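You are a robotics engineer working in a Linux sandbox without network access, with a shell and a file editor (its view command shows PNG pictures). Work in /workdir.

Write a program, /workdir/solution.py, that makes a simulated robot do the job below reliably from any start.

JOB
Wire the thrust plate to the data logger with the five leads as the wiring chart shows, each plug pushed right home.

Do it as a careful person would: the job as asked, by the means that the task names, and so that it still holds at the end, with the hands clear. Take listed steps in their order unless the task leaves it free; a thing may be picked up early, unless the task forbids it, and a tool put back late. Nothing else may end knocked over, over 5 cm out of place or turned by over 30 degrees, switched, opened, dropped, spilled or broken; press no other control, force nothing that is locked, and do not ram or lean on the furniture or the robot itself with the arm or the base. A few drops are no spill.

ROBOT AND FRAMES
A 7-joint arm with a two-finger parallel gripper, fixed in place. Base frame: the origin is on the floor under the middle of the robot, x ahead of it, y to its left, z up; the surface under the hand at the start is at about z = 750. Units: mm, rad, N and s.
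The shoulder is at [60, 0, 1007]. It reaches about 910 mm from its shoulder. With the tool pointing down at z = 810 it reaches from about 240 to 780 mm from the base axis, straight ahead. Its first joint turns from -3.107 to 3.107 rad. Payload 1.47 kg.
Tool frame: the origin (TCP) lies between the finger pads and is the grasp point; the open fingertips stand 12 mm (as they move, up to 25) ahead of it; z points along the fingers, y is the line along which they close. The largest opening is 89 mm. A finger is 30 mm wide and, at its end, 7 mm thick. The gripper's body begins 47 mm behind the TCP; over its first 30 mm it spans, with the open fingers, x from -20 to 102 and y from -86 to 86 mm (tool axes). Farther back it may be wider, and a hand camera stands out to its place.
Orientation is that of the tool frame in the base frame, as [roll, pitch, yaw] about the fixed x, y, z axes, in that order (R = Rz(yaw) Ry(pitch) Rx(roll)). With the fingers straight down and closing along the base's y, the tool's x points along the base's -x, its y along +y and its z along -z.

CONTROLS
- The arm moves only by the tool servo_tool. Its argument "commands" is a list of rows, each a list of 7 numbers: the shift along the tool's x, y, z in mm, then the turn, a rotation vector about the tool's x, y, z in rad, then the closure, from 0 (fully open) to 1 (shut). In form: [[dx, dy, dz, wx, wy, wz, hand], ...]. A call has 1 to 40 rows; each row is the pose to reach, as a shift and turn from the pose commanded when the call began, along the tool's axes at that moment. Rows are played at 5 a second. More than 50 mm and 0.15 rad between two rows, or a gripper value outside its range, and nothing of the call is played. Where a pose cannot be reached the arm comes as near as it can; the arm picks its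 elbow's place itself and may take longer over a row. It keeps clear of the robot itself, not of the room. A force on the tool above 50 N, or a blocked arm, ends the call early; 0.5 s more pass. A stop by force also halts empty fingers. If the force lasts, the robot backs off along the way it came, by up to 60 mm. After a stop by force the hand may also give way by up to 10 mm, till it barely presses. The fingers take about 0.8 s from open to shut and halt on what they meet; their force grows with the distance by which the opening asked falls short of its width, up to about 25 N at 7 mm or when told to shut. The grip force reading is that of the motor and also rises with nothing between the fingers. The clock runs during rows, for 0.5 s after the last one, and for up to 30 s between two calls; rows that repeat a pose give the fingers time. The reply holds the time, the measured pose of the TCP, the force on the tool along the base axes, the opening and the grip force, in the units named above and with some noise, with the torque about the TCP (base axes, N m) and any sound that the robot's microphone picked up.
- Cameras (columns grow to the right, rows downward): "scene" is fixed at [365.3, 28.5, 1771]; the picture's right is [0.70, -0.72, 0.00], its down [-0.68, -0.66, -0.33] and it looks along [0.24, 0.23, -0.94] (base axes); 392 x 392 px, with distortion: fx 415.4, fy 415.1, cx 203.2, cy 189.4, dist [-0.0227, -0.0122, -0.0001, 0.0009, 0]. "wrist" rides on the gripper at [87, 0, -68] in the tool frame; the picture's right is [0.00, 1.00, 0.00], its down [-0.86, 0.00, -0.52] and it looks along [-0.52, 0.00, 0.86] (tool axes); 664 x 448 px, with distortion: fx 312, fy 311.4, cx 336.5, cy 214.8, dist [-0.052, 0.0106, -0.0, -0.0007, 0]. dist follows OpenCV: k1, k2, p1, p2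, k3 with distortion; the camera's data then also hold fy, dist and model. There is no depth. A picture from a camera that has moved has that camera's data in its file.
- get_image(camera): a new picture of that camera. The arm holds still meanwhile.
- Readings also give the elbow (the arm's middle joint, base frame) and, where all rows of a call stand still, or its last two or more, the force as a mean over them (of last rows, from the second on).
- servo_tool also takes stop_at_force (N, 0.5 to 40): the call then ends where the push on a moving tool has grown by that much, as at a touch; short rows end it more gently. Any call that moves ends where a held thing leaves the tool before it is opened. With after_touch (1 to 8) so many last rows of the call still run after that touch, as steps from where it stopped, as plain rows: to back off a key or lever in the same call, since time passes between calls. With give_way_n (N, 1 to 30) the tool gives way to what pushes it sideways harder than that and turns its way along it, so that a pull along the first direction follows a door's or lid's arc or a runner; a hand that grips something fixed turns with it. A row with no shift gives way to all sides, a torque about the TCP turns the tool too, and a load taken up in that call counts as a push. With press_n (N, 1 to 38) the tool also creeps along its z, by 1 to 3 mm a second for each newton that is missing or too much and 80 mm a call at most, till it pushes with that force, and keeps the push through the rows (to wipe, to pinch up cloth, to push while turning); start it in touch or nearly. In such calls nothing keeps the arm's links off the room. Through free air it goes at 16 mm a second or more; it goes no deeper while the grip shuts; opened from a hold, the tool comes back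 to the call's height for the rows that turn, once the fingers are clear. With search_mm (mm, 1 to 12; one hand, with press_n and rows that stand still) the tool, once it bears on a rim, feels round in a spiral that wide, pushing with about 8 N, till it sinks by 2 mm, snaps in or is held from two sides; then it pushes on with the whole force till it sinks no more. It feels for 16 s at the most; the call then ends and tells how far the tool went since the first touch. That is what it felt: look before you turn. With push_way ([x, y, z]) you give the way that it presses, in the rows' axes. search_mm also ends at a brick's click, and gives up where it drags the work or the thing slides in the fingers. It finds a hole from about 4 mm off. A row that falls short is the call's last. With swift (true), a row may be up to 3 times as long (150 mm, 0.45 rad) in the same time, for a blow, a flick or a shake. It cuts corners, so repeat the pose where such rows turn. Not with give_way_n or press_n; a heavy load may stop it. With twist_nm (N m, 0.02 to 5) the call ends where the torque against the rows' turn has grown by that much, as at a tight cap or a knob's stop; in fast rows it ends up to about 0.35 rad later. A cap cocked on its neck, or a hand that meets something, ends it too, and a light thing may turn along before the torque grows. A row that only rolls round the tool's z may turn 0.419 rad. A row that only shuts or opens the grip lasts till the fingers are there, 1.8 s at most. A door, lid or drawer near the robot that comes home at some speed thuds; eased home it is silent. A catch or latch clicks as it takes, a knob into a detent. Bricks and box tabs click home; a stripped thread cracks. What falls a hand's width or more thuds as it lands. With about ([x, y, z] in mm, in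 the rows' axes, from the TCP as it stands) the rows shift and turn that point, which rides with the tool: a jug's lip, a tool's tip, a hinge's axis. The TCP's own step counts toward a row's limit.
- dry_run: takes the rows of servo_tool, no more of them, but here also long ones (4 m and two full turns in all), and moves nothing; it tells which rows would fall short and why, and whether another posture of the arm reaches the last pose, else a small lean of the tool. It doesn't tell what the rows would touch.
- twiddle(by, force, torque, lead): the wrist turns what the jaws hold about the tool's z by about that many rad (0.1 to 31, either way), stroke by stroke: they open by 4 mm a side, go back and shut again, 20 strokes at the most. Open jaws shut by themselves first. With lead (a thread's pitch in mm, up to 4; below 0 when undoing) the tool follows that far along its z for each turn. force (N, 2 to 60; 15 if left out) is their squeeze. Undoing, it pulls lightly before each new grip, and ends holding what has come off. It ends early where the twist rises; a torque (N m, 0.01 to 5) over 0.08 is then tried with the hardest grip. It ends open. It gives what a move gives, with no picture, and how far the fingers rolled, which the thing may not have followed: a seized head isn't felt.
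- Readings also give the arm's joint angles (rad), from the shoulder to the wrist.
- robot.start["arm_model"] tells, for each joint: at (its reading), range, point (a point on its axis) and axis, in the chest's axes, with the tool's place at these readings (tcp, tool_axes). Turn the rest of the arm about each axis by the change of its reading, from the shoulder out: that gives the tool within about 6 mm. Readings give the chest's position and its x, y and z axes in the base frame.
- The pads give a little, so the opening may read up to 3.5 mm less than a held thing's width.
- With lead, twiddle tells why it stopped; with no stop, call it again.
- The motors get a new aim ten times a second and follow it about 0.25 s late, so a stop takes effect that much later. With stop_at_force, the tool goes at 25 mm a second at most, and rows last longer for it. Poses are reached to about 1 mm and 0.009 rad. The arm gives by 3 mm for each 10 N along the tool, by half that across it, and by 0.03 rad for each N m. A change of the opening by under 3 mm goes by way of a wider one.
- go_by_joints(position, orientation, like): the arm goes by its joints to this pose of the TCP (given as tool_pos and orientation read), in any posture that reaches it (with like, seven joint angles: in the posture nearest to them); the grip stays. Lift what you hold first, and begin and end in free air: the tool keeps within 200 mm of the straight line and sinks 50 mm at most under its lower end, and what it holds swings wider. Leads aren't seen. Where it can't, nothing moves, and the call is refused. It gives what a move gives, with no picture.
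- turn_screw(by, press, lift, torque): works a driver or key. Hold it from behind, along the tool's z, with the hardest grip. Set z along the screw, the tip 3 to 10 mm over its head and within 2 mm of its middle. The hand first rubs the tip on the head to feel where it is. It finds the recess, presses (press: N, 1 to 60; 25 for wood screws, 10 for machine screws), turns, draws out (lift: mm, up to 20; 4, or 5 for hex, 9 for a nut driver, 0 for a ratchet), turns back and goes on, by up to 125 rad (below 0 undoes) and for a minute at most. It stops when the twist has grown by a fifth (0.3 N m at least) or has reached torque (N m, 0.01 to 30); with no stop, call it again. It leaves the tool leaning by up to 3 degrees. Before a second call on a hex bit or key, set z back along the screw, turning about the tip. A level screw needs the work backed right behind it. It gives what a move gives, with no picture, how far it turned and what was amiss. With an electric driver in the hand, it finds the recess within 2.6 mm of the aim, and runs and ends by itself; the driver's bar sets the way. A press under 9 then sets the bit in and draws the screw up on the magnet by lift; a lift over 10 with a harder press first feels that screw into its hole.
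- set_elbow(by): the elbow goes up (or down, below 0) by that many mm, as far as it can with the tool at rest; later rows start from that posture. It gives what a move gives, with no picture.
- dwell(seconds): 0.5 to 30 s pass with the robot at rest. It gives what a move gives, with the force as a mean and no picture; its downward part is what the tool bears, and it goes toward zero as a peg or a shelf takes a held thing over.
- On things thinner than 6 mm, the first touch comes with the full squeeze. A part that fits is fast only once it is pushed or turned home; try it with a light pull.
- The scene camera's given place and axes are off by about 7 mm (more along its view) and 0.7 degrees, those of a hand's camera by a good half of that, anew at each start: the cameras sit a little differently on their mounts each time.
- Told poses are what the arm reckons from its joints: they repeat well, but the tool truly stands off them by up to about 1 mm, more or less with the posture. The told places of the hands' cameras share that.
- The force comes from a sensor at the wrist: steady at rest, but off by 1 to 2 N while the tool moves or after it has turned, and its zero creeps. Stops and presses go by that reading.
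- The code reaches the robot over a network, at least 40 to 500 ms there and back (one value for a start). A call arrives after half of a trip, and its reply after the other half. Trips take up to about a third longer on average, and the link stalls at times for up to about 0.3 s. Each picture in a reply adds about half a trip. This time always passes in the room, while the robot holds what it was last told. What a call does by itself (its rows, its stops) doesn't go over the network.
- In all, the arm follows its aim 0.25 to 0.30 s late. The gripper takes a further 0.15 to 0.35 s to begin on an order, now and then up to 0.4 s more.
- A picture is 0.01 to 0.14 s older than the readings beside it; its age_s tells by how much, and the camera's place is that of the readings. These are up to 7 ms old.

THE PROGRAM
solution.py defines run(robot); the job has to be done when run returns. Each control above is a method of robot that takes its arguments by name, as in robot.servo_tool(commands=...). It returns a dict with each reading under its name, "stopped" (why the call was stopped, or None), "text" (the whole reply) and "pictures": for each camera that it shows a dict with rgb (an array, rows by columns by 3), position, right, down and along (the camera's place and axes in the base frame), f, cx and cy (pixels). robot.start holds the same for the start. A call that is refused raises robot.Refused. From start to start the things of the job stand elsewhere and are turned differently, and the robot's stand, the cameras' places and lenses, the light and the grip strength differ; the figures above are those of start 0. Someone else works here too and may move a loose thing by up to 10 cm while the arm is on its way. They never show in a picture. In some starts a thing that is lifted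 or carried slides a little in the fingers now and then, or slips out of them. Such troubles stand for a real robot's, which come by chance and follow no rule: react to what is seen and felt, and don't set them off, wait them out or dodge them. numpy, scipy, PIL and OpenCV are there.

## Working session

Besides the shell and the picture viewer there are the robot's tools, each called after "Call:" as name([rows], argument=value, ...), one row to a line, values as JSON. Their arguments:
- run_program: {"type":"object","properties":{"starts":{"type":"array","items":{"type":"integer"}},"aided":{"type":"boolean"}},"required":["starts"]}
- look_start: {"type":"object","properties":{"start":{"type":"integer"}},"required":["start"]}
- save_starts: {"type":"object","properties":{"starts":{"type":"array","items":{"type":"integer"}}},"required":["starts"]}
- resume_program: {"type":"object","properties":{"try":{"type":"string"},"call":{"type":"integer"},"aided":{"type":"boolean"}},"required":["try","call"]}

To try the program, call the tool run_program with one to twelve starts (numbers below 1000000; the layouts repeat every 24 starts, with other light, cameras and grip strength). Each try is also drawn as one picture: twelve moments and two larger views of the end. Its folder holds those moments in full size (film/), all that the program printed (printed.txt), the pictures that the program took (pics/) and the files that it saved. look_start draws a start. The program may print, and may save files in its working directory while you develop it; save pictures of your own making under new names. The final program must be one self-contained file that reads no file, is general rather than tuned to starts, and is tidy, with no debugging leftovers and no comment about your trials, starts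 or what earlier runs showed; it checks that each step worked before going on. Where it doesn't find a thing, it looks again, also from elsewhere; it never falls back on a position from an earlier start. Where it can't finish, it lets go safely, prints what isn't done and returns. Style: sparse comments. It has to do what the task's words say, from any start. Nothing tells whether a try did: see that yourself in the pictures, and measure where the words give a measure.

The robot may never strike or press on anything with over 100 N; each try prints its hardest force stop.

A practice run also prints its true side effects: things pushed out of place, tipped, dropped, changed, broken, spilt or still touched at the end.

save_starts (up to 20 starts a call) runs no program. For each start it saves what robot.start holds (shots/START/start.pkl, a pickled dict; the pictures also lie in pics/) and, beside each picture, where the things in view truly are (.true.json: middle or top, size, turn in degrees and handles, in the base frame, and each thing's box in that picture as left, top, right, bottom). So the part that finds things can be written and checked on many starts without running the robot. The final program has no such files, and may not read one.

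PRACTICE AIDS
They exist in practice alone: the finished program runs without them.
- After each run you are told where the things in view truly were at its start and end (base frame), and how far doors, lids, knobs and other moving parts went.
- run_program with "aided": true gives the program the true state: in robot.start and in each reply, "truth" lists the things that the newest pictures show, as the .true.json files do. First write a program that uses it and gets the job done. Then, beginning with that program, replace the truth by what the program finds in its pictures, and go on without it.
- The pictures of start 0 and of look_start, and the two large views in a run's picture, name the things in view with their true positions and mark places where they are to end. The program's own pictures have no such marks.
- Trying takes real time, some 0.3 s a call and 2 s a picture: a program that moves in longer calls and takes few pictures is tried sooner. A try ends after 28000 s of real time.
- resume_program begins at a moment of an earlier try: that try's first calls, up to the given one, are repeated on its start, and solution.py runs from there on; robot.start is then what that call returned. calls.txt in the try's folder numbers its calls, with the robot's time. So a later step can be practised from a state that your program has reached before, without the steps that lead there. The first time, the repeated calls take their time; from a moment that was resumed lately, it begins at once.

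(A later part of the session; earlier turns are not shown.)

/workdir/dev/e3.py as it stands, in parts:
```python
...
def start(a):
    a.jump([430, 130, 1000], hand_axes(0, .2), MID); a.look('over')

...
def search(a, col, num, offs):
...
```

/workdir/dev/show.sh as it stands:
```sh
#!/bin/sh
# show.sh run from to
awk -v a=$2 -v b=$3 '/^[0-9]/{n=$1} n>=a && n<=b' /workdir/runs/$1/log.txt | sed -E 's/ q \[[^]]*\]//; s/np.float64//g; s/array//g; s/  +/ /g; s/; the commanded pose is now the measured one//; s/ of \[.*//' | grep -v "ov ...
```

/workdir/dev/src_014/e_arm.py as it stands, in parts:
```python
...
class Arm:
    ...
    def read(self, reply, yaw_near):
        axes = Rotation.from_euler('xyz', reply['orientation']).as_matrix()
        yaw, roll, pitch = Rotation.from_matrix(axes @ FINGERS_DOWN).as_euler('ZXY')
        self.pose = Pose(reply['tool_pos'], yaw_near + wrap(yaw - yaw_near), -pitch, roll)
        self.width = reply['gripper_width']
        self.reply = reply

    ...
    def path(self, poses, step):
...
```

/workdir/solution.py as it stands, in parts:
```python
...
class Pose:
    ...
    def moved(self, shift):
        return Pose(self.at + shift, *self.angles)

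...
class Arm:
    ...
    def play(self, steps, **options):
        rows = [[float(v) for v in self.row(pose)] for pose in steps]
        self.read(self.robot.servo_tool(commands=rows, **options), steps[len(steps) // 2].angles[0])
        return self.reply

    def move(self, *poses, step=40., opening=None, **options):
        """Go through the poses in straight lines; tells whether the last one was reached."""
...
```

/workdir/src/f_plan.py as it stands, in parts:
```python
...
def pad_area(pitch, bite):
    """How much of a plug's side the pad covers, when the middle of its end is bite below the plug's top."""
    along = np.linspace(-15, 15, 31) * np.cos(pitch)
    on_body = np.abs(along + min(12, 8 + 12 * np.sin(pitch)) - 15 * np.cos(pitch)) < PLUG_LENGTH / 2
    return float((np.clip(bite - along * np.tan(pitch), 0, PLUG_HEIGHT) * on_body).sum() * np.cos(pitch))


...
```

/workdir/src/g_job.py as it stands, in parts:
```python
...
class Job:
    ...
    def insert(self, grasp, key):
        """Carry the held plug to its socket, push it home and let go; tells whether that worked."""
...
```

```bash
cd /workdir && dev/show.sh 017_start223 56 200 250
```

```text
56 let_go>move t 131.6 [611.2 348.2 874.7] [-0.1 -0.1 -0.8] F [ 0.7 0.1 -0.2] w 26.9 
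58 overlook>jump t 135.9 [ 460.2 255.4 1096.6] [ 0.1 20.1 0.2] F [ 0.4 0.1 -0.3] w 26.9 
59 take_stock>overlook PIC 16
 STOCK {('white', 1): (0.2), ('green', 1): (-0.2)} [('red', 0.94), ('red', 0.9), ('yellow', 0.9), ('yellow', 0.87), ('green', 0.93), ('blue', 0.94), ('blue', 0.87), ('white', 0.92)]
 CHOOSE ('red', -1) connect [572.1 -44.3 757.5] -85.0
61 connect>look_at PIC 17
 PLUG [572.1 -42.1 757.5] -85.6 0.97 (([-85.6, 2.3, 17.8]), 27.0, ([20.9, 0. , 26.8]), (10.0))
62 descend>move t 146.2 [564.3 -34.9 870.4] [-85.2 2.6 17.4] F [0.1 0.1 0.1] w 26.9 
63 descend>move t 150.9 [564.9 -34.9 783.9] [-85.7 2.3 18.2] F [-1.2 0.4 3.4] w 27.2 
64 take>grip t 152.7 [566.9 -34.6 787.3] [-85.7 2.1 18.8] F [-0.2 0.2 8.1] w 0.0 
65 take>grip t 155.1 [567. -34.7 786.8] [-85.8 2. 18.8] F [-0.3 0.3 0.1] w 26.9 
66 rise>move t 156.9 [564.8 -34.7 870.8] [-85.8 2. 18. ] F [-0.3 -0.2 -0.1] w 26.9 
68 take_stock>overlook PIC 18
 STOCK {('white', 1): (0.1), ('green', 1): (-0.1)} [('red', 0.94), ('red', 0.9), ('yellow', 0.9), ('yellow', 0.88), ('green', 0.93), ('blue', 0.93), ('blue', 0.87), ('white', 0.92)]
 CHOOSE ('red', -1) connect [587.9 -42.5 757.5] -80.0
70 connect>look_at PIC 19
 PLUG [586.9 -40.3 757.5] -80.2 0.98 (([-80.2, 2.3, 17.8]), 27.0, ([20.9, 0. , 26.8]), (10.9))
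71 descend>move t 171.1 [578.3 -34. 870.2] [-80.4 2.3 17.7] F [0.1 0. 0.2] w 26.9 
72 descend>move t 175.7 [578.3 -34.1 784.7] [-80.4 2.3 17.7] F [ 0.3 -0.2 0.5] w 26.9 stopped in row 19: the force on the tool changed by as much as was asked; the commanded pose now lies on the row's line, as far along as the tool got {'stopped in r
73 take>grip t 177.5 [578.8 -34.2 787.6] [-80.4 2.3 17.9] F [-0.6 0.2 4.9] w 0.0 
74 take>grip t 179.8 [578.6 -34.2 787.8] [-80.4 2.2 17.9] F [-0.1 0. -0.1] w 26.9 
75 rise>move t 181.6 [577.6 -34.5 871.8] [-80.4 2.6 17.6] F [ 0.2 -0.2 -0.2] w 26.9 
77 take_stock>overlook PIC 20
 STOCK {('white', 1): (0.2), ('green', 1): (-0.2)} [('red', 0.94), ('red', 0.91), ('yellow', 0.88), ('yellow', 0.88), ('green', 0.92), ('blue', 0.94), ('blue', 0.87), ('white', 0.93)]
 CHOOSE ('red', 1) connect [552.5 543.2 757.5] 92.0
79 connect>look_at PIC 21
 PLUG [552.2 542.7 757.5] 92.2 0.98 (([92.2, 17.2, -0. ]), 27.0, ([16.8, 0. , 28.8]), (1.6))
80 descend>move t 194.8 [552.1 532.8 870.4] [92.2 17.1 -0.5] F [-0.3 0. -0.3] w 26.9 
81 descend>move t 199.6 [552.8 532.7 779.9] [92.2 17.3 -0. ] F [ 0.1 0. -0.1] w 26.9 
82 take>grip t 201.5 [553. 532.7 780.3] [92.2 17.3 -0. ] F [ 0.2 -0.2 0.2] w 16.6 
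83 lift>move t 203.2 [552.5 532.3 830.7] [92.2 17.3 -0. ] F [ 0.2 -0.2 -0.2] w 16.6 
84 connect>lift PIC 22
85 tow>move t 205.5 [478.1 475. 831. ] [103.6 16.9 0.2] F [ 0.1 0.1 -0.5] w 17.3 
86 tow>move t 212.9 [441.4 630.6 831.3] [103.5 17.2 0.1] F [ 0. -0.2 -0.3] w 16.6 
87 insert>move t 217.3 [564.9 503.6 831.3] [ 0.1 17.6 0.3] F [ 0.6 -0.2 -0.2] w 17.3 
88 connect>insert PIC 23
89 insert>move t 219.4 [587.9 503.9 806.1] [ 0. 16.9 0.1] F [ 0.4 -0.2 -0.2] w 17.3 
90 push_home>push t 223.7 [609.2 505.1 808.5] [-0.4 13.9 -2.3] F [-1.7 -1.8 -0.1] w 17.3 stopped in row 2: it sank and bears again, or is held from two sides {'the tool went since the first touch': [8.1, 1.0, 1.6], 'heard': 'snap', 'stopped in row 2'
 PUSH ('red', 1) off [0.6 1. 1.6] snap
91 let_go>grip t 226.2 [609.2 505.1 808.5] [-0.4 13.9 -2.3] F [ 0.7 -0.5 0. ] w 26.9 
92 let_go>move t 228.0 [602.1 506.3 875.2] [-0.4 13.9 -2.3] F [ 0.7 -0.3 -0.2] w 26.9 
94 overlook>jump t 232.7 [ 459.9 255.1 1096. ] [ 0.1 20. 0. ] F [ 0.2 -0.4 -0.5] w 26.9 
95 take_stock>overlook PIC 24
 STOCK {('white', 1): (0.0), ('green', 1): (-0.3), ('red', 1): (0.3)} [('red', 0.93), ('yellow', 0.88), ('yellow', 0.87), ('green', 0.93), ('blue', 0.93), ('blue', 0.87), ('white', 0.94)]
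 CHOOSE ('green', 1) forced again
96 descend>move t 238.4 [607.8 347.5 870.2] [-0.2 10. 0. ] F [ 0.5 -0.3 -0.1] w 26.9 
97 descend>move t 242.2 [607.3 347.9 804.6] [-0.2 9.5 0.1] F [ 0.2 -0.2 -0.2] w 26.9 
98 take>grip t 244.1 [607.3 348. 804.7] [-0.1 9.5 0.1] F [ 0.2 0.1 -0.1] w 16.6 
99 push_home>push t 261.5 [607.3 347.3 804.3] [0.9 9.8 1.4] F [-7.1 5.3 4. ] w 16.6 {'the tool went since the first touch': [0.0, -1.0, -0.5]}
 PUSH ('green', 1) off [ 0.1 -0.8 -0.3] None
100 unplug>move t 264.8 [587.2 338.8 801.5] [0. 9.5 1.3] F [-0.1 0.1 -0.1] w 17.3 {'heard': 'pop'}
101 lift>move t 266.4 [572.9 338.8 828.7] [0. 9.5 1.3] F [-0.3 0.2 -0.4] w 17.3 
102 unplug>lift PIC 25
103 insert>move t 268.1 [564.3 348.6 828.4] [-0.1 9.8 -0.1] F [-0.1 0.1 -0.3] w 17.3 
104 plug_back>insert PIC 26
105 insert>move t 270.2 [586.3 347.6 804.3] [-0.1 9.8 -0.1] F [-0.2 -0.1 -0.6] w 17.3 
106 push_home>push t 274.3 [607.7 348.2 805.4] [-0. 7.9 -1.1] F [-1.3 0.1 -0.2] w 17.3 stopped in row 2: it sank and bears again, or is held from two sides {'the tool went since the first touch': [8.1, 0.2, 0.8], 'heard': 'snap', 'stopped in row 2': 
 PUSH ('green', 1) off [0.5 0.1 0.8] snap
107 let_go>grip t 275.9 [607.7 348.2 805.3] [-0. 7.9 -1.1] F [-0.1 0. -0.1] w 26.9 
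108 let_go>move t 277.7 [604.6 349.2 874.9] [-0. 7.9 -1.1] F [ 0.2 0.1 -0.3] w 26.9 
110 take_stock>overlook PIC 27
 STOCK {('white', 1): (0.2), ('green', 1): (-0.6), ('red', 1): (0.0)} [('red', 0.93), ('yellow', 0.89), ('yellow', 0.89), ('green', 0.93), ('blue', 0.94), ('blue', 0.87), ('white', 0.94)]
 CHOOSE ('white', -1) connect [608.8 6. 757.5] -52.0
112 connect>look_at PIC 28
 PLUG [607.5 8.6 757.5] -49.9 0.97 (([-49.9, 9.7, 14.3]), 23, ([18.7, 0. , 29.5]), (8.8))
113 descend>move t 289.3 [596.8 11.5 869.8] [-49.8 9.8 14.1] F [-0.4 -0.2 0.1] w 22.7 
114 descend>move t 293.9 [597.4 12.7 782.6] [-49.9 9.5 14.5] F [0.1 0. 0.1] w 22.7 
115 take>grip t 295.8 [597.3 12.7 782.6] [-49.9 9.5 14.5] F [0.1 0. 0.2] w 18.2 
116 lift>move t 297.6 [572.9 12.8 833. ] [-49.9 9.5 14.5] F [ 0. -0.2 -0.4] w 18.2 
117 connect>lift PIC 29
118 put_down>move t 299.5 [568.8 -1.6 832.7] [-49.9 9.8 14.2] F [-0.1 -0.1 0. ] w 18.2 
119 put_down>move t 302.6 [569. -1.9 784.6] [-49.9 9.7 14.2] F [ 0.2 -0.7 2.2] w 18.2 
120 put_down>grip t 304.2 [569.1 -1.8 782.9] [-49.9 9.7 14.2] F [-0.4 0. 0. ] w 22.7 
121 rise>move t 306.1 [568.1 -2.2 875.2] [-49.9 9.7 14.2] F [-0.4 -0.2 0.1] w 22.7 
123 take_stock>overlook PIC 30
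 STOCK {('white', 1): (0.0), ('green', 1): (-0.5), ('red', 1): (0.1)} [('red', 0.9), ('yellow', 0.9), ('yellow', 0.88), ('green', 0.93), ('blue', 0.94), ('blue', 0.86), ('white', 0.92)]
 CHOOSE ('white', -1) connect [579.3 -9.9 757.5] -54.0
125 connect>look_at PIC 31
 PLUG [578.2 -6.1 757.5] -54.9 0.96 (([-54.9, 17.2, 0. ]), 27.0, ([16.8, 0. , 28.8]), (1.5))
126 descend>move t 318.2 [573.4 2.9 870.5] [-54.7 17.1 0.4] F [-0.1 -0.2 0.1] w 26.9 
127 descend>move t 323.1 [571.9 0.8 779.2] [-55. 17.2 0.1] F [0. 0.1 0. ] w 26.9 
128 take>grip t 325.1 [572. 1.1 779.5] [-55. 17.5 -0.3] F [0.2 0.2 0.3] w 16.6 
129 lift>move t 326.7 [571.9 1. 829.9] [-55. 17.5 -0.3] F [ 0.1 0. -0.4] w 16.6 
130 connect>lift PIC 32
131 insert>move t 330.0 [566.9 184.1 831.4] [-0.4 17.3 0.3] F [ 0.2 -0.1 -0.3] w 17.3 
132 connect>insert PIC 33
133 insert>move t 332.1 [588.9 184.5 805.6] [ 0.1 17.2 -0.1] F [ 0.4 0.2 -0.6] w 17.3 
134 push_home>push t 344.8 [603.9 183.6 809. ] [ 1. 14.8 -0.9] F [-0.1 0.2 -1.5] w 16.6 stopped in row 2: it sank and bears again, or is held from two sides {'the tool went since the first touch': [4.1, -0.5, 2.9], 'stopped in row 2': 'it sank and be
 PUSH ('white', -1) off [-5.4 -0.3 2.8] None
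135 wedged>move t 346.1 [603.9 183.7 809. ] [ 1. 14.8 -0.9] F [ 2.4 -0.4 -1. ] w 16.6 
136 insert>wedged t 347.5 [603.9 183.6 809. ] [ 1.1 14.8 -0.9] F [ 0.4 -0.1 0.6] w 16.6 stopped in row 3: the force on the tool changed by as much as was asked; the commanded pose now lies on the row's line, as far along as the tool got {'stopped in 
137 push_home>push t 348.7 [604.4 183.8 809.5] [ 1.1 13.7 -1.3] F [-20.6 -3.5 9.6] w 16.6 
 PUSH ('white', -1) off [-4.9 -0.1 3.3] None
138 let_go>grip t 350.8 [604.3 183.8 809.5] [ 1.1 13.8 -1.3] F [-0.1 0.1 0. ] w 26.9 
139 let_go>move t 352.7 [604.7 183. 874.1] [ 1.1 14.7 -0.9] F [ 0.1 0.2 -0.1] w 26.9 
141 take_stock>overlook PIC 34
 STOCK {('white', 1): (0.0), ('green', 1): (-0.2), ('white', -1): (5.4), ('red', 1): (0.2)} [('red', 0.94), ('yellow', 0.9), ('yellow', 0.87), ('green', 0.93), ('blue', 0.94), ('blue', 0.87)]
142 descend>move t 360.2 [604.2 183.8 870.3] [ 0.1 10. -0.1] F [ 0. 0.3 -0.1] w 26.9 
143 descend>move t 364.1 [604. 184.2 804. ] [0.2 9.6 0. ] F [-0.2 0.1 0. ] w 26.9 
144 take>grip t 365.7 [603.9 184. 804.2] [-0.1 9.6 0. ] F [-0.6 -0.5 -0.1] w 17.3 
145 push_home>push t 374.8 [609.7 184.1 805.5] [-0.1 6.9 -0.7] F [-1.3 -0.1 0.1] w 17.3 stopped in row 2: it sank and bears again, or is held from two sides {'the tool went since the first touch': [5.9, 0.1, 1.2], 'heard': 'snap', 'stopped in row 2':
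 PUSH ('white', -1) off [1.5 0.2 1.4] snap
146 let_go>grip t 376.4 [610. 184.2 805. ] [-0.1 6.9 -0.7] F [0. 0. 0.] w 26.9 
147 let_go>move t 378.4 [605.9 184.4 875. ] [-0.1 6.9 -0.6] F [-0.3 0.1 -0.1] w 26.9 
149 take_stock>overlook PIC 35
 STOCK {('white', 1): (0.0), ('green', 1): (-0.5), ('white', -1): (0.7), ('red', 1): (-0.0)} [('red', 0.94), ('yellow', 0.89), ('yellow', 0.87), ('green', 0.93), ('blue', 0.93), ('blue', 0.87)]
 CHOOSE ('red', -1) forced haul [552.8 41.6 757.5] Counter({'blue': (588.711024591459), 'red': (588.3482438852599), 'yellow': (468.5009962304816), 'green': (467.359922009496), 'white': (390.8067729955358)})
150 descend>move t 387.2 [606.6 503.8 869.1] [-0.1 17.3 -0.1] F [-0.5 -0.1 0.3] w 26.9 
151 descend>move t 391.0 [606.7 503.7 803.9] [-0.2 17.3 -0.2] F [-0.1 0. 0.1] w 26.9 
152 take>grip t 392.7 [606.5 503.8 803.9] [ 0.1 17.1 -0.1] F [ 0.1 -0.2 0. ] w 17.3 
153 unplug>move t 395.9 [581.8 503.5 804.1] [ 0.1 17.1 -0.1] F [-0.1 0. 0.2] w 17.3 {'heard': 'pop'}
154 lift>move t 397.5 [572.5 504. 827.7] [ 0.1 17.1 -0.1] F [0. 0. 0.2] w 17.3 
155 unplug>lift PIC 36
156 tow>move t 402.2 [470.4 470.8 827.1] [100.8 17.1 0.2] F [-0.6 0.2 0.3] w 17.3 
157 tow>move t 409.9 [440.7 627.7 828.6] [100.7 17.5 -0.2] F [ 0.2 0.2 -0.1] w 17.3 
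158 insert>move t 414.1 [563.6 504.4 828.4] [ 0.4 17.3 -0.1] F [ 0.8 0.2 -0.3] w 17.3 
159 plug_back>insert PIC 37
160 insert>move t 416.2 [585.7 503.5 803.9] [-0.1 17.3 -0.1] F [ 0.8 0.4 -0.2] w 17.3 
161 push_home>push t 427.3 [607.6 503. 805.4] [ 0.2 14.4 1.4] F [-0.8 -0.4 0. ] w 17.3 stopped in row 2: it sank and bears again, or is held from two sides {'the tool went since the first touch': [7.1, -1.0, 1.4], 'heard': 'snap', 'stopped in row 2':
 PUSH ('red', 1) off [ 1.1 -1.1 1.6] snap
162 let_go>grip t 429.0 [608. 503.1 805.2] [ 0.5 14.2 1.5] F [ 0.7 0.3 -0.1] w 26.9 
163 let_go>move t 431.0 [600.3 502.3 874.9] [ 0.7 14.1 1.5] F [ 0.7 0.1 -0.2] w 26.9 
165 take_stock>overlook PIC 38
167 take_stock>overlook PIC 39
169 take_stock>overlook PIC 40
171 take_stock>overlook PIC 41
173 take_stock>overlook PIC 42
 STOCK {('white', 1): (0.0), ('green', 1): (-0.6), ('white', -1): (0.8), ('red', 1): (-0.0)} [('red', 0.97), ('yellow', 0.89), ('yellow', 0.74), ('green', 0.96), ('blue', 0.97), ('blue', 0.9)]
 CHOOSE ('red', -1) connect [549.6 48.5 757.5] -79.0
175 connect>look_at PIC 43
 PLUG [549.4 48.6 757.5] -79.3 0.98 (([-79.3, 9.7, 0. ]), 27.0, ([19.5, -0. , 24.9]), (1.0))
176 descend>move t 463.5 [547.9 57.1 869.7] [-79.1 9.7 0.2] F [ 0.2 0.2 -0.2] w 26.9 
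177 descend>move t 468.3 [547.9 57.5 779. ] [-79. 9.7 0.2] F [-0.3 0.2 0.2] w 26.9 
178 take>grip t 470.1 [547.9 57.5 779.1] [-79.5 9.7 0.2] F [-0.2 -0.1 0.3] w 16.6 
179 lift>move t 471.8 [547.7 57.4 829.7] [-79.5 9.7 0.2] F [-0.1 0. -0.2] w 16.6 
180 connect>lift PIC 44
181 insert>move t 476.0 [566.7 80.4 829. ] [ 0.1 9.6 -0.1] F [ 0.2 0. -0.1] w 17.3 
182 connect>insert PIC 45
183 insert>move t 478.1 [588.3 80.1 805.8] [ 0.1 9.6 -0.3] F [ 0.1 0.2 -0.2] w 17.3 
184 push_home>push t 483.1 [608.1 80.2 806.9] [-0.1 7.5 -0.8] F [-1.1 -0.3 -0.3] w 16.6 stopped in row 2: it sank and bears again, or is held from two sides {'the tool went since the first touch': [6.4, 0.2, 1.0], 'heard': 'snap', 'stopped in row 2':
 PUSH ('red', -1) off [-1.4 0.3 1.2] snap
185 let_go>grip t 484.7 [608.2 80.2 806.9] [-0.1 7.5 -0.8] F [ 0.1 0.2 -0.3] w 26.9 
186 let_go>move t 486.5 [604.6 80.8 875.2] [-0.2 7.6 -0.8] F [ 0.2 0. -0.1] w 26.9 
188 overlook>jump t 491.1 [ 460.2 255. 1096.7] [-0.1 20.2 -0.1] F [ 0.2 -0.1 0.2] w 26.9 
189 take_stock>overlook PIC 46
191 take_stock>overlook PIC 47
193 overlook>jump t 502.2 [475. 99.6 986.5] [ 0. 20. 0.1] F [0.1 0.2 0.1] w 26.9 
194 take_stock>overlook PIC 48
196 take_stock>overlook PIC 49
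198 take_stock>overlook PIC 50
 STOCK {('green', 1): (-0.6), ('white', -1): (0.6), ('white', 1): (0.0), ('red', -1): (0.0), ('red', 1): (-0.2)} [('yellow', 0.89), ('yellow', 0.74), ('green', 0.95), ('blue', 0.97), ('blue', 0.89)]
 CHOOSE ('green', -1) connect [523.9 -40.3 757.5] -80.0
200 connect>look_at PIC 51
 PLUG [523.2 -39.4 757.5] -79.3 0.98 (([-79.3, 9.7, 0. ]), 27.0, ([19.5, -0. , 24.9]), (1.1))
```

```bash
cd /workdir && dev/show.sh 017_start217 57 83 220; dev/show.sh 017_start217 204 234 250;  python3 dev/pv.py 2 1 017_start223:61 017_start223:70 017_start217:206 017_start217:214; cat dev/pv.py | head -20
```

```text
57 take_stock>overlook PIC 16
 STOCK {('white', -1): (0.2), ('white', 1): (-0.2)} [('red', 0.93), ('red', 0.92), ('yellow', 0.93), ('yellow', 0.85), ('green', 0.96), ('green', 0.95), ('blue', 0.92), ('blue', 0.89)]
 CHOOSE ('red', 1) connect [531.6 572. 757.5] 78.0
59 connect>look_at PIC 17
 PLUG [530.4 570.1 757.5] 78.4 0.98 (([78.4, 9.7, -7.4]), 27.0, ([19. , 0. , 27.6]), (5.0))
60 descend>move t 143.4 [525.1 561.3 869.9] [78.4 10. -7.2] F [-0.2 0.4 0.2] w 26.8 
61 descend>move t 148.1 [526.1 562.2 781.5] [78.4 9.6 -7.4] F [ 0.4 -0.2 0. ] w 26.8 
62 take>grip t 149.8 [526.2 562.3 781.9] [78.4 9.7 -7.5] F [ 0.5 -0.2 0.2] w 18.0 
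63 lift>move t 151.5 [522.2 562.1 832.6] [78.4 9.6 -7.4] F [ 0. 0. -0.2] w 18.0 
64 connect>lift PIC 18
65 put_down>move t 154.1 [515.4 514.1 831.8] [78.4 9.6 -7.4] F [0.2 0.4 0. ] w 18.0 
66 put_down>move t 157.2 [515.8 513.8 782.7] [78.4 9.6 -7.5] F [-0.2 0.3 0.1] w 18.0 
67 put_down>grip t 158.9 [515.8 513.8 782.8] [78.4 9.6 -7.5] F [-0.2 0. 0. ] w 26.5 
68 rise>move t 160.8 [515.4 513.4 874.4] [78.4 9.6 -7.5] F [-0.2 -0.2 0.4] w 26.5 
70 take_stock>overlook PIC 19
 STOCK {('white', -1): (-0.0), ('white', 1): (0.0)} [('red', 0.92), ('red', 0.92), ('yellow', 0.92), ('yellow', 0.85), ('green', 0.97), ('green', 0.94), ('blue', 0.93), ('blue', 0.9)]
 CHOOSE ('red', 1) connect [521.2 527. 757.5] 90.0
72 connect>look_at PIC 20
 PLUG [521.1 525.1 757.5] 90.9 0.99 (([90.9, 2.3, -4.6]), 27.0, ([21.1, 0. , 22.1]), (5.6))
73 descend>move t 174.7 [519.9 518.4 870.9] [91.1 2.4 -4.6] F [0.2 0.5 0.5] w 26.5 
74 descend>move t 179.6 [519.5 517.1 778.3] [90.8 2.2 -4.6] F [-0.2 -0.1 -0.1] w 26.5 
75 take>grip t 181.4 [519.4 517. 778.4] [90.8 2.2 -4.6] F [-0.2 0. 0. ] w 17.6 
76 lift>move t 183.1 [519.3 516.9 829.3] [90.8 2.2 -4.6] F [-0.1 0.2 -0.3] w 17.6 
77 connect>lift PIC 21
78 put_down>move t 185.6 [500.3 461.3 828.9] [90.8 2.2 -4.6] F [-0.2 -0.1 -0.2] w 17.6 
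79 put_down>move t 188.9 [500.4 461.8 778.7] [90.8 2.2 -4.6] F [ 0.2 0.6 -0.2] w 17.6 
80 put_down>grip t 190.6 [500.4 461.8 778.8] [90.8 2.2 -4.6] F [0.4 0.5 0. ] w 27.2 
81 rise>move t 192.6 [499.9 461.2 875.3] [90.8 2.2 -4.6] F [-0.1 0. -0.3] w 27.2 
83 take_stock>overlook PIC 22
 STOCK {('white', -1): (-0.6), ('white', 1): (0.6)} [('red', 0.92), ('red', 0.92), ('yellow', 0.92), ('yellow', 0.85), ('green', 0.97), ('green', 0.95), ('blue', 0.93), ('blue', 0.89)]
 CHOOSE ('green', 1) connect [473.7 538.3 757.5] 87.0
204 take_stock>overlook PIC 54
 STOCK {('green', -1): (-0.2), ('white', -1): (1.1), ('green', 1): (-0.1), ('white', 1): (1.2), ('yellow', -1): (-0.2), ('yellow', 1): (0.0), ('red', 1): (0.2)} [('red', 0.85), ('blue', 0.94), ('blue', 0.88)]
 CHOOSE ('red', -1) drag [502.8 71.8 757.5] -74.0
206 drag>look_at PIC 55
 PINCH [490.8 115.1 775.5] [-74.5 0. 0. ] stripe 1.0 [489.9 118.2 753. ]
207 descend>move t 519.1 [490.7 114.6 869.3] [-74.4 0.4 -0.1] F [-0.1 0.1 0. ] w 18.0 
208 descend>move t 524.2 [492.6 115.4 779.7] [-74.5 0.1 0.1] F [ 0.2 -0.4 2.4] w 18.0 stopped in row 20: the force on the tool changed by as much as was asked; the commanded pose now lies on the row's line, as far along as the tool got {'stopped in r
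209 rise>move t 526.1 [492.3 116.1 874.1] [-74.4 0. 0.1] F [ 0. -0.2 -0.1] w 18.0 
211 overlook>jump t 531.7 [ 409.2 304.2 1095.9] [-0.1 19.9 0.2] F [ 0.2 -0.7 -0.2] w 26.8 
212 take_stock>overlook PIC 56
 STOCK {('green', -1): (0.0), ('white', -1): (0.5), ('yellow', 1): (-0.1), ('green', 1): (-0.1), ('white', 1): (1.1), ('red', 1): (0.0), ('yellow', -1): (-0.3)} [('red', 0.81), ('blue', 0.94), ('blue', 0.89)]
 CHOOSE ('red', -1) drag [504.2 70.8 757.5] -77.0
214 drag>look_at PIC 57
 PINCH [494.2 109.5 775.5] [-74.5 0. 0. ] stripe 1.0 [492.2 116.2 753. ]
215 descend>move t 539.8 [494.7 109.5 870.6] [-74.4 0.1 0. ] F [-0.4 0.3 -0.1] w 18.0 
216 descend>move t 545.0 [495.7 109.9 780.2] [-74.4 0.2 0. ] F [ 0.5 -0.5 2.7] w 18.0 stopped in row 21: the force on the tool changed by as much as was asked; the commanded pose now lies on the row's line, as far along as the tool got {'stopped in r
217 rise>move t 547.0 [495.5 109.8 874.3] [-74.4 0.2 0. ] F [ 0.3 -0.2 0. ] w 18.0 
219 take_stock>overlook PIC 58
221 take_stock>overlook PIC 59
223 take_stock>overlook PIC 60
 STOCK {('green', -1): (0.0), ('white', -1): (1.1), ('green', 1): (-0.1), ('white', 1): (0.6), ('yellow', -1): (-0.3), ('yellow', 1): (-0.1), ('red', 1): (0.0)} [('red', 0.87), ('blue', 0.94), ('blue', 0.89)]
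 CHOOSE ('red', -1) drag [505.7 70.9 757.5] -78.0
225 drag>look_at PIC 61
 PINCH [497.1 110. 775.5] [-76.3 0. 0. ] stripe 1.0 [497.9 106.8 753. ]
226 descend>move t 566.9 [497.4 110.6 870.4] [-76.3 0.2 0.3] F [ 0.3 -0.5 0.1] w 18.0 
227 descend>move t 571.8 [498.4 110.5 780.4] [-76.2 -0.1 0.2] F [ 0.1 -0.2 1.8] w 18.0 stopped in row 20: the force on the tool changed by as much as was asked; the commanded pose now lies on the row's line, as far along as the tool got {'stopped in 
228 rise>move t 573.7 [497.7 110.1 874.9] [-76.2 -0.1 0.2] F [0.1 0. 0. ] w 18.0 
230 take_stock>overlook PIC 62
232 take_stock>overlook PIC 63
234 take_stock>overlook PIC 64
 STOCK {('green', -1): (0.0), ('white', -1): (0.6), ('green', 1): (-0.1), ('white', 1): (0.7), ('yellow', -1): (-0.4), ('yellow', 1): (-0.1), ('red', 1): (0.0)} [('red', 0.87), ('blue', 0.94), ('blue', 0.9)]
 CHOOSE ('blue', 1) connect [362.6 494.6 757.5] 116.0
import pickle,sys,cv2,numpy as np
# pv.py cols scale run:call[:x0,y0,x1,y1] ...
cols,sc=int(sys.argv[1]),float(sys.argv[2]); ims=[]; cache={}
import glob
for a in sys.argv[3:]:
    p=a.split(':'); d=sorted(glob.glob(f'/workdir/runs/*start{p[0]}'))[-1]
    log=cache.setdefault(d,None) or pickle.load(open(d+'/log.pkl','rb')); cache[d]=log
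    l=min(log,key=lambda l:abs(int(l['tag'].split()[0])-int(p[1]))); im=np.ascontiguousarray(l['pictures']['wrist']['rgb'][...,::-1])
    if len(p)>2:
        c=[int(v) for v in p[2].split(',')]; im=im[c[1]:c[3],c[0]:c[2]]
    im=cv2.resize(im,(int(664*sc),int(664*sc*im.shape[0]/im.shape[1])),interpolation=cv2.INTER_CUBIC if 664*sc>im.shape[1] else cv2.INTER_AREA)
    cv2.putText(im,f"{p[0]} {l['tag']}",(3,14),0,.5,(0,255,255),1); ims.append(im)
h=max(i.shape[0] for i in ims); ims=[np.pad(i,((0,h-i.shape[0]),(0,0),(0,0))) for i in ims]
while len(ims)%cols: ims.append(np.zeros_like(ims[0]))
cv2.imwrite('/workdir/view/out.png',np.vstack([np.hstack(ims[i:i+cols]) for i in range(0,len(ims),cols)]))Traceback (most recent call last):
  File "/workdir/dev/pv.py", line 6, in <module>
    p=a.split(':'); d=sorted(glob.glob(f'/workdir/runs/*start{p[0]}'))[-1]
                      ~~~~~~~~~~~~~~~~~~~~~~~~~~~~~~~~~~~~~~~~~~~~~~~~^^^^
IndexError: list index out of range
```

View /workdir/view/out.png

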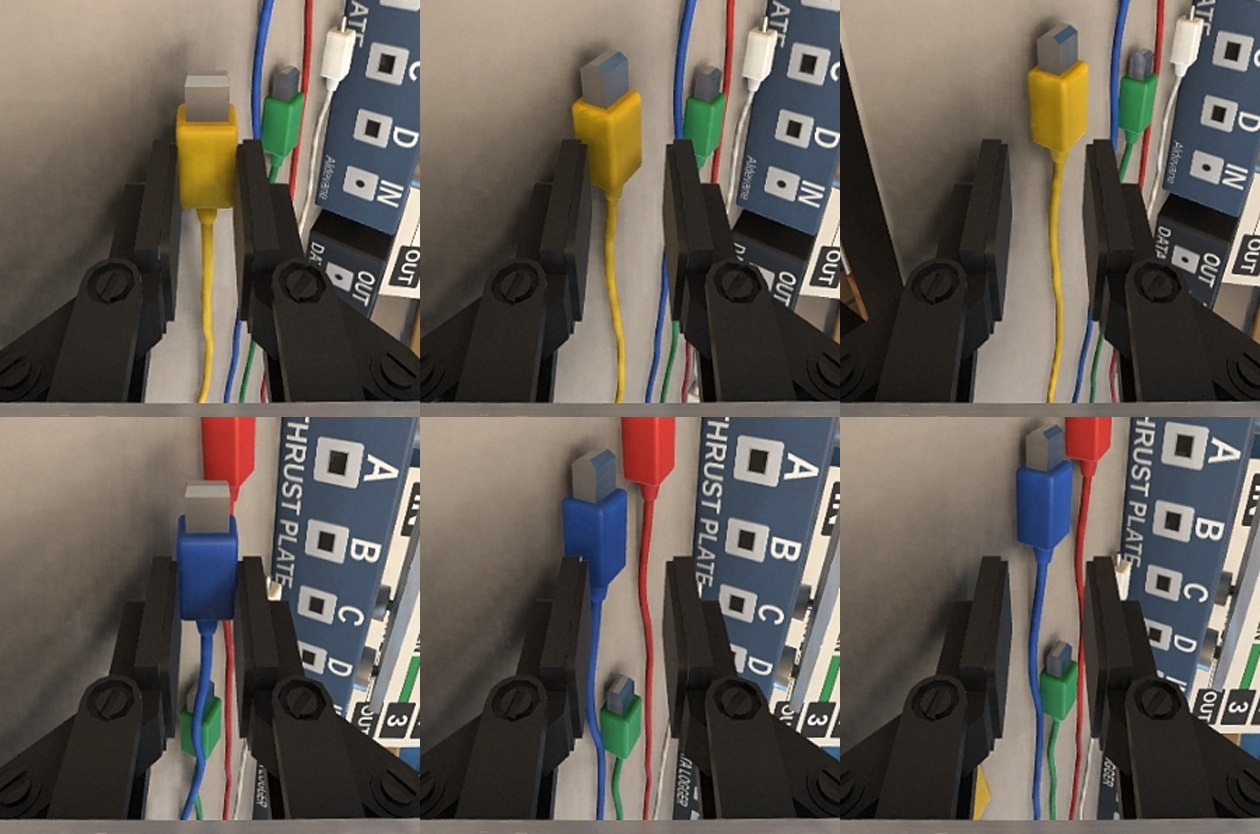

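```bash
cd /workdir && python3 dev/pv.py 2 1 223:61 223:70 217:206 217:204
```

```text
(no output)
```

View /workdir/view/out.png

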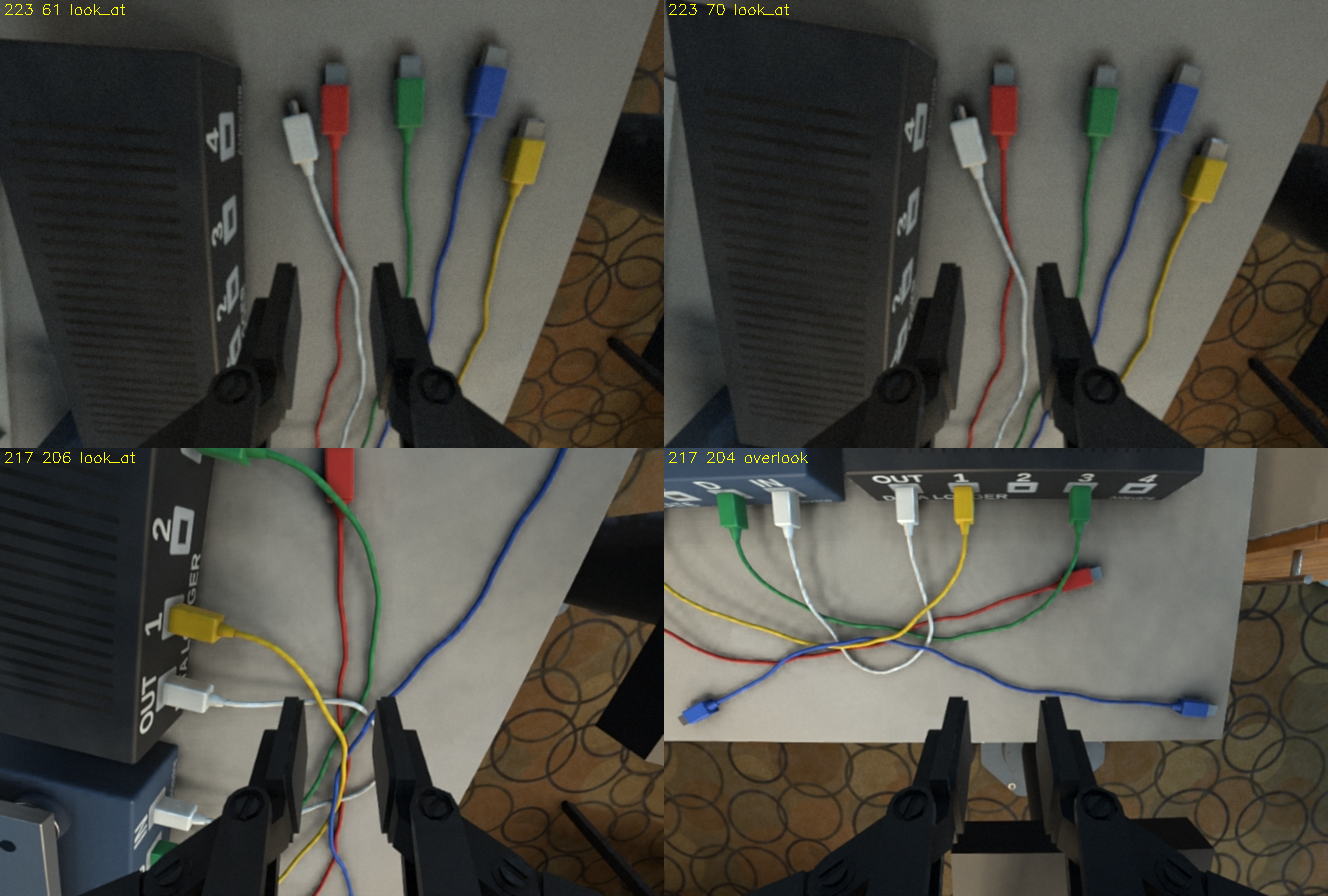

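```bash
cd /workdir && cat > dev/t18.py <<'E'
import re,glob,sys,numpy as np
sys.path.insert(0,'/workdir/dev')
from lib import pad_area
rows=[]
for d in sorted(sum([glob.glob(f'/workdir/runs/{a}_*') for a in sys.argv[1:]],[])):
    L=open(d+'/log.txt').read().replace('np.float64','').replace('array','').split('\n')
    for i,l in enumerate(L):
        if 'PLUG' in l and not l.rstrip().endswith('None'):
            v=[float(x) for x in re.findall(r'-?\d+\.?\d*',l)]
            yaw,pitch,roll,op,nx,_,nz,cost=v[5:13]
            nxt=[x for x in L[i+1:i+7]]
            g=[x for x in nxt if 'take>grip' in x]; li=[x for x in nxt if 'lift>move' in x]; de=[x for x in nxt if 'descend' in x][-1]
            w=float(re.search(r' w ([\d.]+)',(li or g)[0])[1]) if g else -1
            z=float(re.search(r'\[(.*?)\]',de)[1].split()[2]); 
            h=z-750-24.7*np.cos(np.radians(pitch))*np.cos(np.radians(roll))
            F=float(re.search(r'F \[(.*?)\]',(g or [de])[0])[1].split()[2])
            rows.append((abs(roll),pitch,op,round(h,1),round(pad_area(np.radians(pitch),15-h-np.sin(np.radians(abs(roll)))*8.5)),cost,w,F,d[-12:],de.split()[0]))
up=[r for r in rows if r[0]==0]
print('upright',len(up),'failed:',[r for r in up if not 13<r[6]<20])
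for r in sorted(r for r in rows if r[0]>9): print(*r)
print('small leans',len([r for r in rows if 0<r[0]<9]),[r for r in rows if 0<r[0]<9 and not 13<r[6]<20])
E
python3 dev/t18.py 013 014 017
```

```text
Traceback (most recent call last):
  File "/workdir/dev/t18.py", line 12, in <module>
    g=[x for x in nxt if 'take>grip' in x]; li=[x for x in nxt if 'lift>move' in x]; de=[x for x in nxt if 'descend' in x][-1]
                                                                                        ~~~~~~~~~~~~~~~~~~~~~~~~~~~~~~~~~~^^^^
IndexError: list index out of range
```

```bash
cd /workdir && sed -i "s/            nxt=\[x for x in L\[i+1:i+7\]\]/            nxt=[x for x in L[i+1:i+7]]\n            if not any('descend' in x for x in nxt): continue/" dev/t18.py && python3 dev/t18.py 013 014 017
```

```text
upright 163 failed: [(0.0, 17.2, 27.0, np.float64(14.7), 26, 6.6, -1, 0.9, '014_start206', '74'), (0.0, 17.2, 27.0, np.float64(14.7), 26, 6.8, -1, 0.9, '014_start206', '81'), (0.0, 2.3, 27.0, np.float64(5.1), 234, 2.2, 3.1, 5.5, '014_start206', '104'), (0.0, 9.7, 27.0, np.float64(4.1), 257, 1.0, 0.0, 0.2, '017_start221', '90')]
10.3 2.3 27.0 5.5 188 6.3 18.1 0.7 014_start200 17
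10.3 2.3 27.0 5.7 183 5.3 18.4 0.0 014_start195 63
10.3 2.3 27.0 9.0 104 6.9 18.0 0.0 014_start192 47
10.3 9.7 23.0 7.3 139 6.3 18.0 0.2 017_start221 32
10.3 9.7 27.0 8.1 119 5.8 17.7 0.1 014_start210 45
10.3 9.7 27.0 9.7 80 5.8 17.5 1.4 014_start194 93
10.3 17.2 23.0 10.0 84 8.7 18.1 2.2 017_start229 46
10.3 17.2 27.0 10.5 72 7.8 18.0 1.4 017_start217 33
10.3 25.8 23.0 11.6 69 10.7 17.7 2.0 014_start208 45
10.3 25.8 23.0 11.9 64 11.5 17.9 1.6 014_start207 186
14.3 2.3 23.0 7.1 136 6.7 18.5 0.9 017_start229 17
14.3 2.3 23.0 9.3 83 10.2 17.9 1.2 014_start207 31
14.3 2.3 27.0 6.7 146 7.3 18.3 0.2 014_start208 17
14.3 2.3 27.0 7.3 131 6.3 18.4 0.5 014_start206 33
14.3 2.3 27.0 7.3 131 6.5 18.4 0.3 014_start207 60
14.3 2.3 27.0 7.5 127 6.7 18.4 0.3 014_start195 33
14.3 2.3 27.0 7.7 122 6.4 18.0 0.7 017_start210 17
14.3 2.3 27.0 7.8 119 6.6 18.5 0.3 017_start228 33
14.3 2.3 27.0 7.9 117 6.9 18.5 0.2 017_start228 61
14.3 2.3 27.0 8.0 115 7.3 18.4 0.0 014_start192 90
14.3 2.3 27.0 8.2 110 7.0 18.4 0.7 014_start206 61
14.3 2.3 27.0 8.3 107 6.4 18.0 0.4 014_start210 17
14.3 9.7 23.0 8.9 86 8.8 18.5 1.5 014_start198 45
14.3 9.7 23.0 9.0 83 8.8 18.2 0.2 017_start223 114
17.8 2.3 23.0 7.9 105 7.9 18.8 0.3 014_start198 17
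17.8 2.3 23.0 7.9 105 8.0 18.4 0.7 014_start200 45
17.8 2.3 23.0 8.0 102 7.9 18.8 0.1 014_start215 17
17.8 2.3 23.0 8.1 100 8.1 18.8 0.1 014_start194 17
17.8 2.3 23.0 8.7 85 8.1 18.2 0.2 017_start223 17
17.8 2.3 27.0 9.8 59 9.6 18.0 0.3 014_start192 17
17.8 2.3 27.0 10.4 45 10.0 0.0 8.1 017_start223 63
17.8 2.3 27.0 11.2 25 10.9 0.0 4.9 017_start223 72
small leans 19 []
```

```bash
cd /workdir && dev/show.sh 017_start221 86 104 220; dev/show.sh 017_start210 100 112 330;  python3 dev/pv.py 3 .7 221:88 221:93 221:97
```

```text
86 take_stock>overlook PIC 23
 STOCK {('red', -1): (-0.6), ('white', 1): (0.0), ('white', -1): (0.3)} [('red', 0.93), ('yellow', 0.89), ('yellow', 0.87), ('green', 0.97), ('green', 0.96), ('blue', 0.94), ('blue', 0.88)]
 CHOOSE ('green', -1) connect [415.6 106.7 757.5] -90.0
88 connect>look_at PIC 24
 PLUG [415.7 106.5 757.5] -89.9 0.99 (([-89.9, 9.7, 0. ]), 27.0, ([19.5, 0. , 24.9]), (1.0))
89 descend>move t 206.2 [415.4 116. 870.5] [-90.1 9.5 -0.1] F [ 0.3 -0.1 0. ] w 26.8 
90 descend>move t 211.0 [416. 115.3 778.4] [-89.6 9.9 0.1] F [0.1 0. 0.2] w 26.8 
91 take>grip t 212.9 [416. 115.3 778.5] [-89.6 9.9 0.1] F [ 0. -0.2 0.2] w 16.8 
92 lift>move t 214.4 [416.1 115.4 829.8] [-89.6 9.9 0.2] F [-0.2 -0.2 0.1] w 0.0 
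93 connect>lift PIC 25
94 put_down>grip t 216.7 [416. 115.2 829.5] [-89.6 9.9 0.1] F [-0.1 0. 0.1] w 26.8 
95 rise>move t 218.1 [415.9 115.5 874.7] [-89.6 9.9 0.1] F [-0.2 -0.1 0.2] w 26.8 
97 take_stock>overlook PIC 26
 STOCK {('red', -1): (-0.9), ('white', 1): (0.0), ('white', -1): (0.7)} [('red', 0.92), ('yellow', 0.89), ('yellow', 0.87), ('green', 0.96), ('green', 0.96), ('blue', 0.93), ('blue', 0.88)]
 CHOOSE ('green', -1) connect [415.3 99.4 757.5] -90.0
99 connect>look_at PIC 27
 PLUG [415.6 99.8 757.5] -89.7 0.99 (([-89.7, 9.7, 0. ]), 27.0, ([19.5, 0. , 24.9]), (1.0))
100 descend>move t 231.0 [416.1 108.3 869.8] [-90. 9.5 0.1] F [ 0. -0.1 0.1] w 26.8 
101 descend>move t 235.8 [414.5 109.2 778.7] [-89.5 9.6 0.1] F [-0.1 -0.1 0. ] w 26.8 
102 take>grip t 237.6 [414.5 109.3 778.9] [-89.5 9.6 0.1] F [0. 0.1 0. ] w 17.2 
103 lift>move t 239.2 [414.9 109.9 830.2] [-89.5 9.6 0.1] F [-0.1 0. -0.4] w 16.8 
104 connect>lift PIC 28
100 take_stock>overlook PIC 26
 STOCK {('white', 1): (0.0), ('red', -1): (-0.6), ('white', -1): (1.0)} [('red', 0.93), ('yellow', 0.89), ('yellow', 0.87), ('green', 0.97), ('green', 0.94), ('blue', 0.95), ('blue', 0.87)]
 CHOOSE ('red', 1) connect [493.6 598.6 757.5] 111.0
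102 connect>look_at PIC 27
 PLUG [491.2 600.4 757.5] 112.1 0.98 (([112.1, 30.4, -0. ]), 27.0, ([12.2, -0. , 34.5]), (3.6))
103 descend>move t 219.5 [496.3 587.8 871. ] [111.9 30.3 0.2] F [0.2 0. 0.1] w 27.3 
104 descend>move t 223.9 [496.7 588. 781. ] [112. 30.2 -0.3] F [ 0.2 0.1 -0.2] w 27.3 
105 take>grip t 225.3 [496.3 588.2 780.9] [112. 30.4 -0.3] F [ 0.3 0.3 -0.2] w 17.1 
106 lift>move t 226.8 [496.7 588. 831.6] [112. 30.4 -0.3] F [ 0.3 0.3 -0.2] w 17.1 
107 connect>lift PIC 28
108 insert>move t 231.3 [509.7 604.4 830.6] [ 0.2 30.3 0.2] F [ 0. 0.2 -0.1] w 17.1 
109 connect>insert PIC 29
110 insert>move t 232.9 [530.8 604.5 807.1] [-0.2 30.5 -0.2] F [ 0.2 -0.1 -0.3] w 17.1 
111 push_home>push t 240.8 [556.9 603.5 807.8] [-0.5 27.7 -1.9] F [-2.4 -1.7 0.4] w 17.1 stopped in row 2: it sank and bears again, or is held from two sides {'the tool went since the first touch': [13.9, -2.0, 0.3], 'heard': 'snap', 'stopped in row 2': 'it sank and bears again, or is held from two sides; the commanded pose is n
 PUSH ('red', 1) off [ 4.7 -0.9 0.6] snap
112 let_go>grip t 242.2 [556.9 603.5 807.7] [-0.5 27.7 -1.9] F [-0.1 0.3 -0.2] w 26.7 
```

View /workdir/view/out.png

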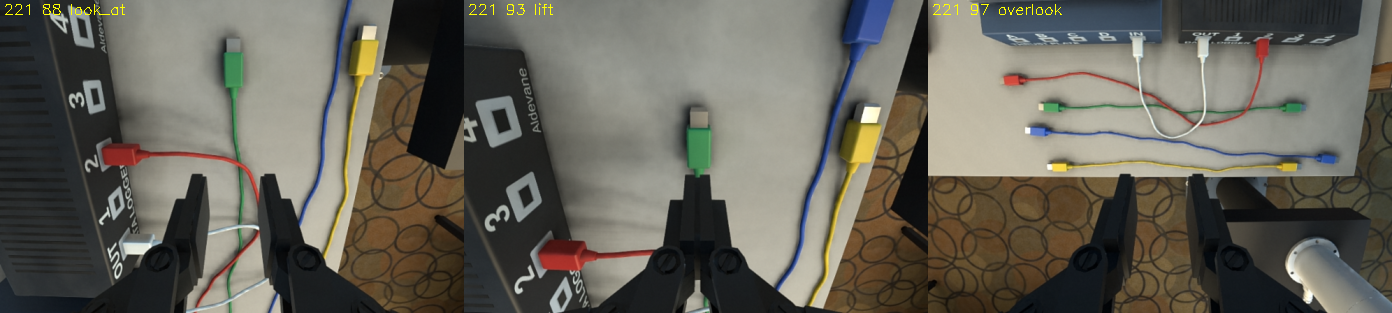

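```bash
cd /workdir && cat > dev/x_relax.py <<'E'

def _run(robot):
    arm = Arm.__new__(Arm); arm.robot, arm.opening = robot, 0
    arm.read(robot.start, 0.)
    print(robot.start['text'][:900])
    for k in range(2):
        r = arm.play([arm.pose] * 5, give_way_n=1.5)
        print(r['time'], r['tool_pos'], r['contact_force'], np.degrees(arm.pose.angles), r['stopped'])
    arm.move(arm.pose.moved([-25, 0, 0]), step=2.5)
    r = arm.reply
    print(r['time'], r['tool_pos'], r['contact_force'], np.degrees(arm.pose.angles), r['stopped'], r.get('heard'))
E
cat src/*.py dev/wrap.py dev/x_relax.py > solution.py
```

```text
(no output)
```

Call:
resume_program(try="017_start223", call=99)

```text
start 223: the program ran to its end; ended at 269 s after 3 calls; force stops 0; side effects: green lead a is still touched; picture: runs/018_start223/film.png
truly, at the start (base frame, mm): white lead middle [590.0, 219.0, 753.0]; white plug middle [605.0, 411.0, 757.0], turned 175.0 degrees; white plug middle [582.0, 27.0, 757.0], turned 1.0 degrees; red lead middle [560.0, 249.0, 753.0]; red plug middle [551.0, 544.0, 757.0], turned -178.0 degrees; red plug middle [571.0, -45.0, 757.0], turned 3.0 degrees; green lead middle [517.0, 173.0, 753.0]; green plug middle [520.0, 408.0, 757.0], turned 176.0 degrees; green plug middle [524.0, -61.0, 757.0], turned 2.0 degrees; blue lead middle [490.0, 230.0, 753.0]; blue plug middle [504.0, 525.0, 757.0], turned 177.0 degrees; blue plug middle [476.0, -64.0, 757.0], turned -3.0 degrees; yellow lead middle [438.0, 212.0, 753.0]; yellow plug middle [437.0, 446.0, 757.0], turned -180.0 degrees; yellow plug middle [438.0, -23.0, 757.0], turned 0.0 degrees
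truly, at the end (base frame, mm): white lead middle [539.0, 169.0, 764.0]; white plug middle [617.0, 296.0, 785.0], turned 90.0 degrees; white plug middle [607.0, 8.0, 758.0], turned 40.0 degrees; red lead middle [503.0, 316.0, 758.0]; red plug middle [618.0, 504.0, 784.0], turned 90.0 degrees; red plug middle [552.0, 40.0, 757.0], turned 20.0 degrees; green lead middle [503.0, 183.0, 760.0]; green plug middle [594.0, 347.0, 784.0], turned 90.0 degrees; green plug middle [523.0, -45.0, 757.0], turned 7.0 degrees; blue lead middle [489.0, 230.0, 753.0]; blue plug middle [504.0, 525.0, 757.0], turned 177.0 degrees; blue plug middle [476.0, -64.0, 757.0], turned -3.0 degrees; yellow lead middle [438.0, 212.0, 753.0]; yellow plug middle [437.0, 446.0, 757.0], turned -180.0 degrees; yellow plug middle [438.0, -23.0, 757.0], turned 0.0 degrees; wiring chart middle [948.0, 157.0, 913.0], turned -104.0 degrees
time: 261.5
tool_pos: [607.5, 347.0, 804.4]
orientation: [-3.117, -0.171, 0.011]
contact_force: [-7.1, 5.3, 4.0]
mean force: [-8.01, 0.69, 0.41]
torque: [0.1, -0.04, 0.08]
gripper_width: 16.6
gripper_force: 28.1
joint angles: [0.667, 0.684, -0.103, 1.604, -0.012, 0.702, 0.588]
elbow: [241.1, 135.0, 1201.1]
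joints allow a turn about the tool's z of: [2.967, -4.189]
the tool went since the first touch: [0.0, -1.0, -0.5]
chest position: [-0.3, -0.0, 1007.1]
chest axes: [[1.0, 0.0, 0.0003], [0.0, 1.0, -0.0001], [-0.0003, 0.0001, 1.0]]
263.4 [607.5, 347.3, 804.4] [-1.8, 2.2, 1.2] [0.5 9.8 1.3] None
265.2 [607.5, 347.3, 804.4] [-1.0, 2.4, -0.1] [0.5 9.8 1.2] None
268.4 [583.0, 346.4, 804.4] [-0.1, 0.1, -0.3] [0.4 9.8 1.2] None pop
```

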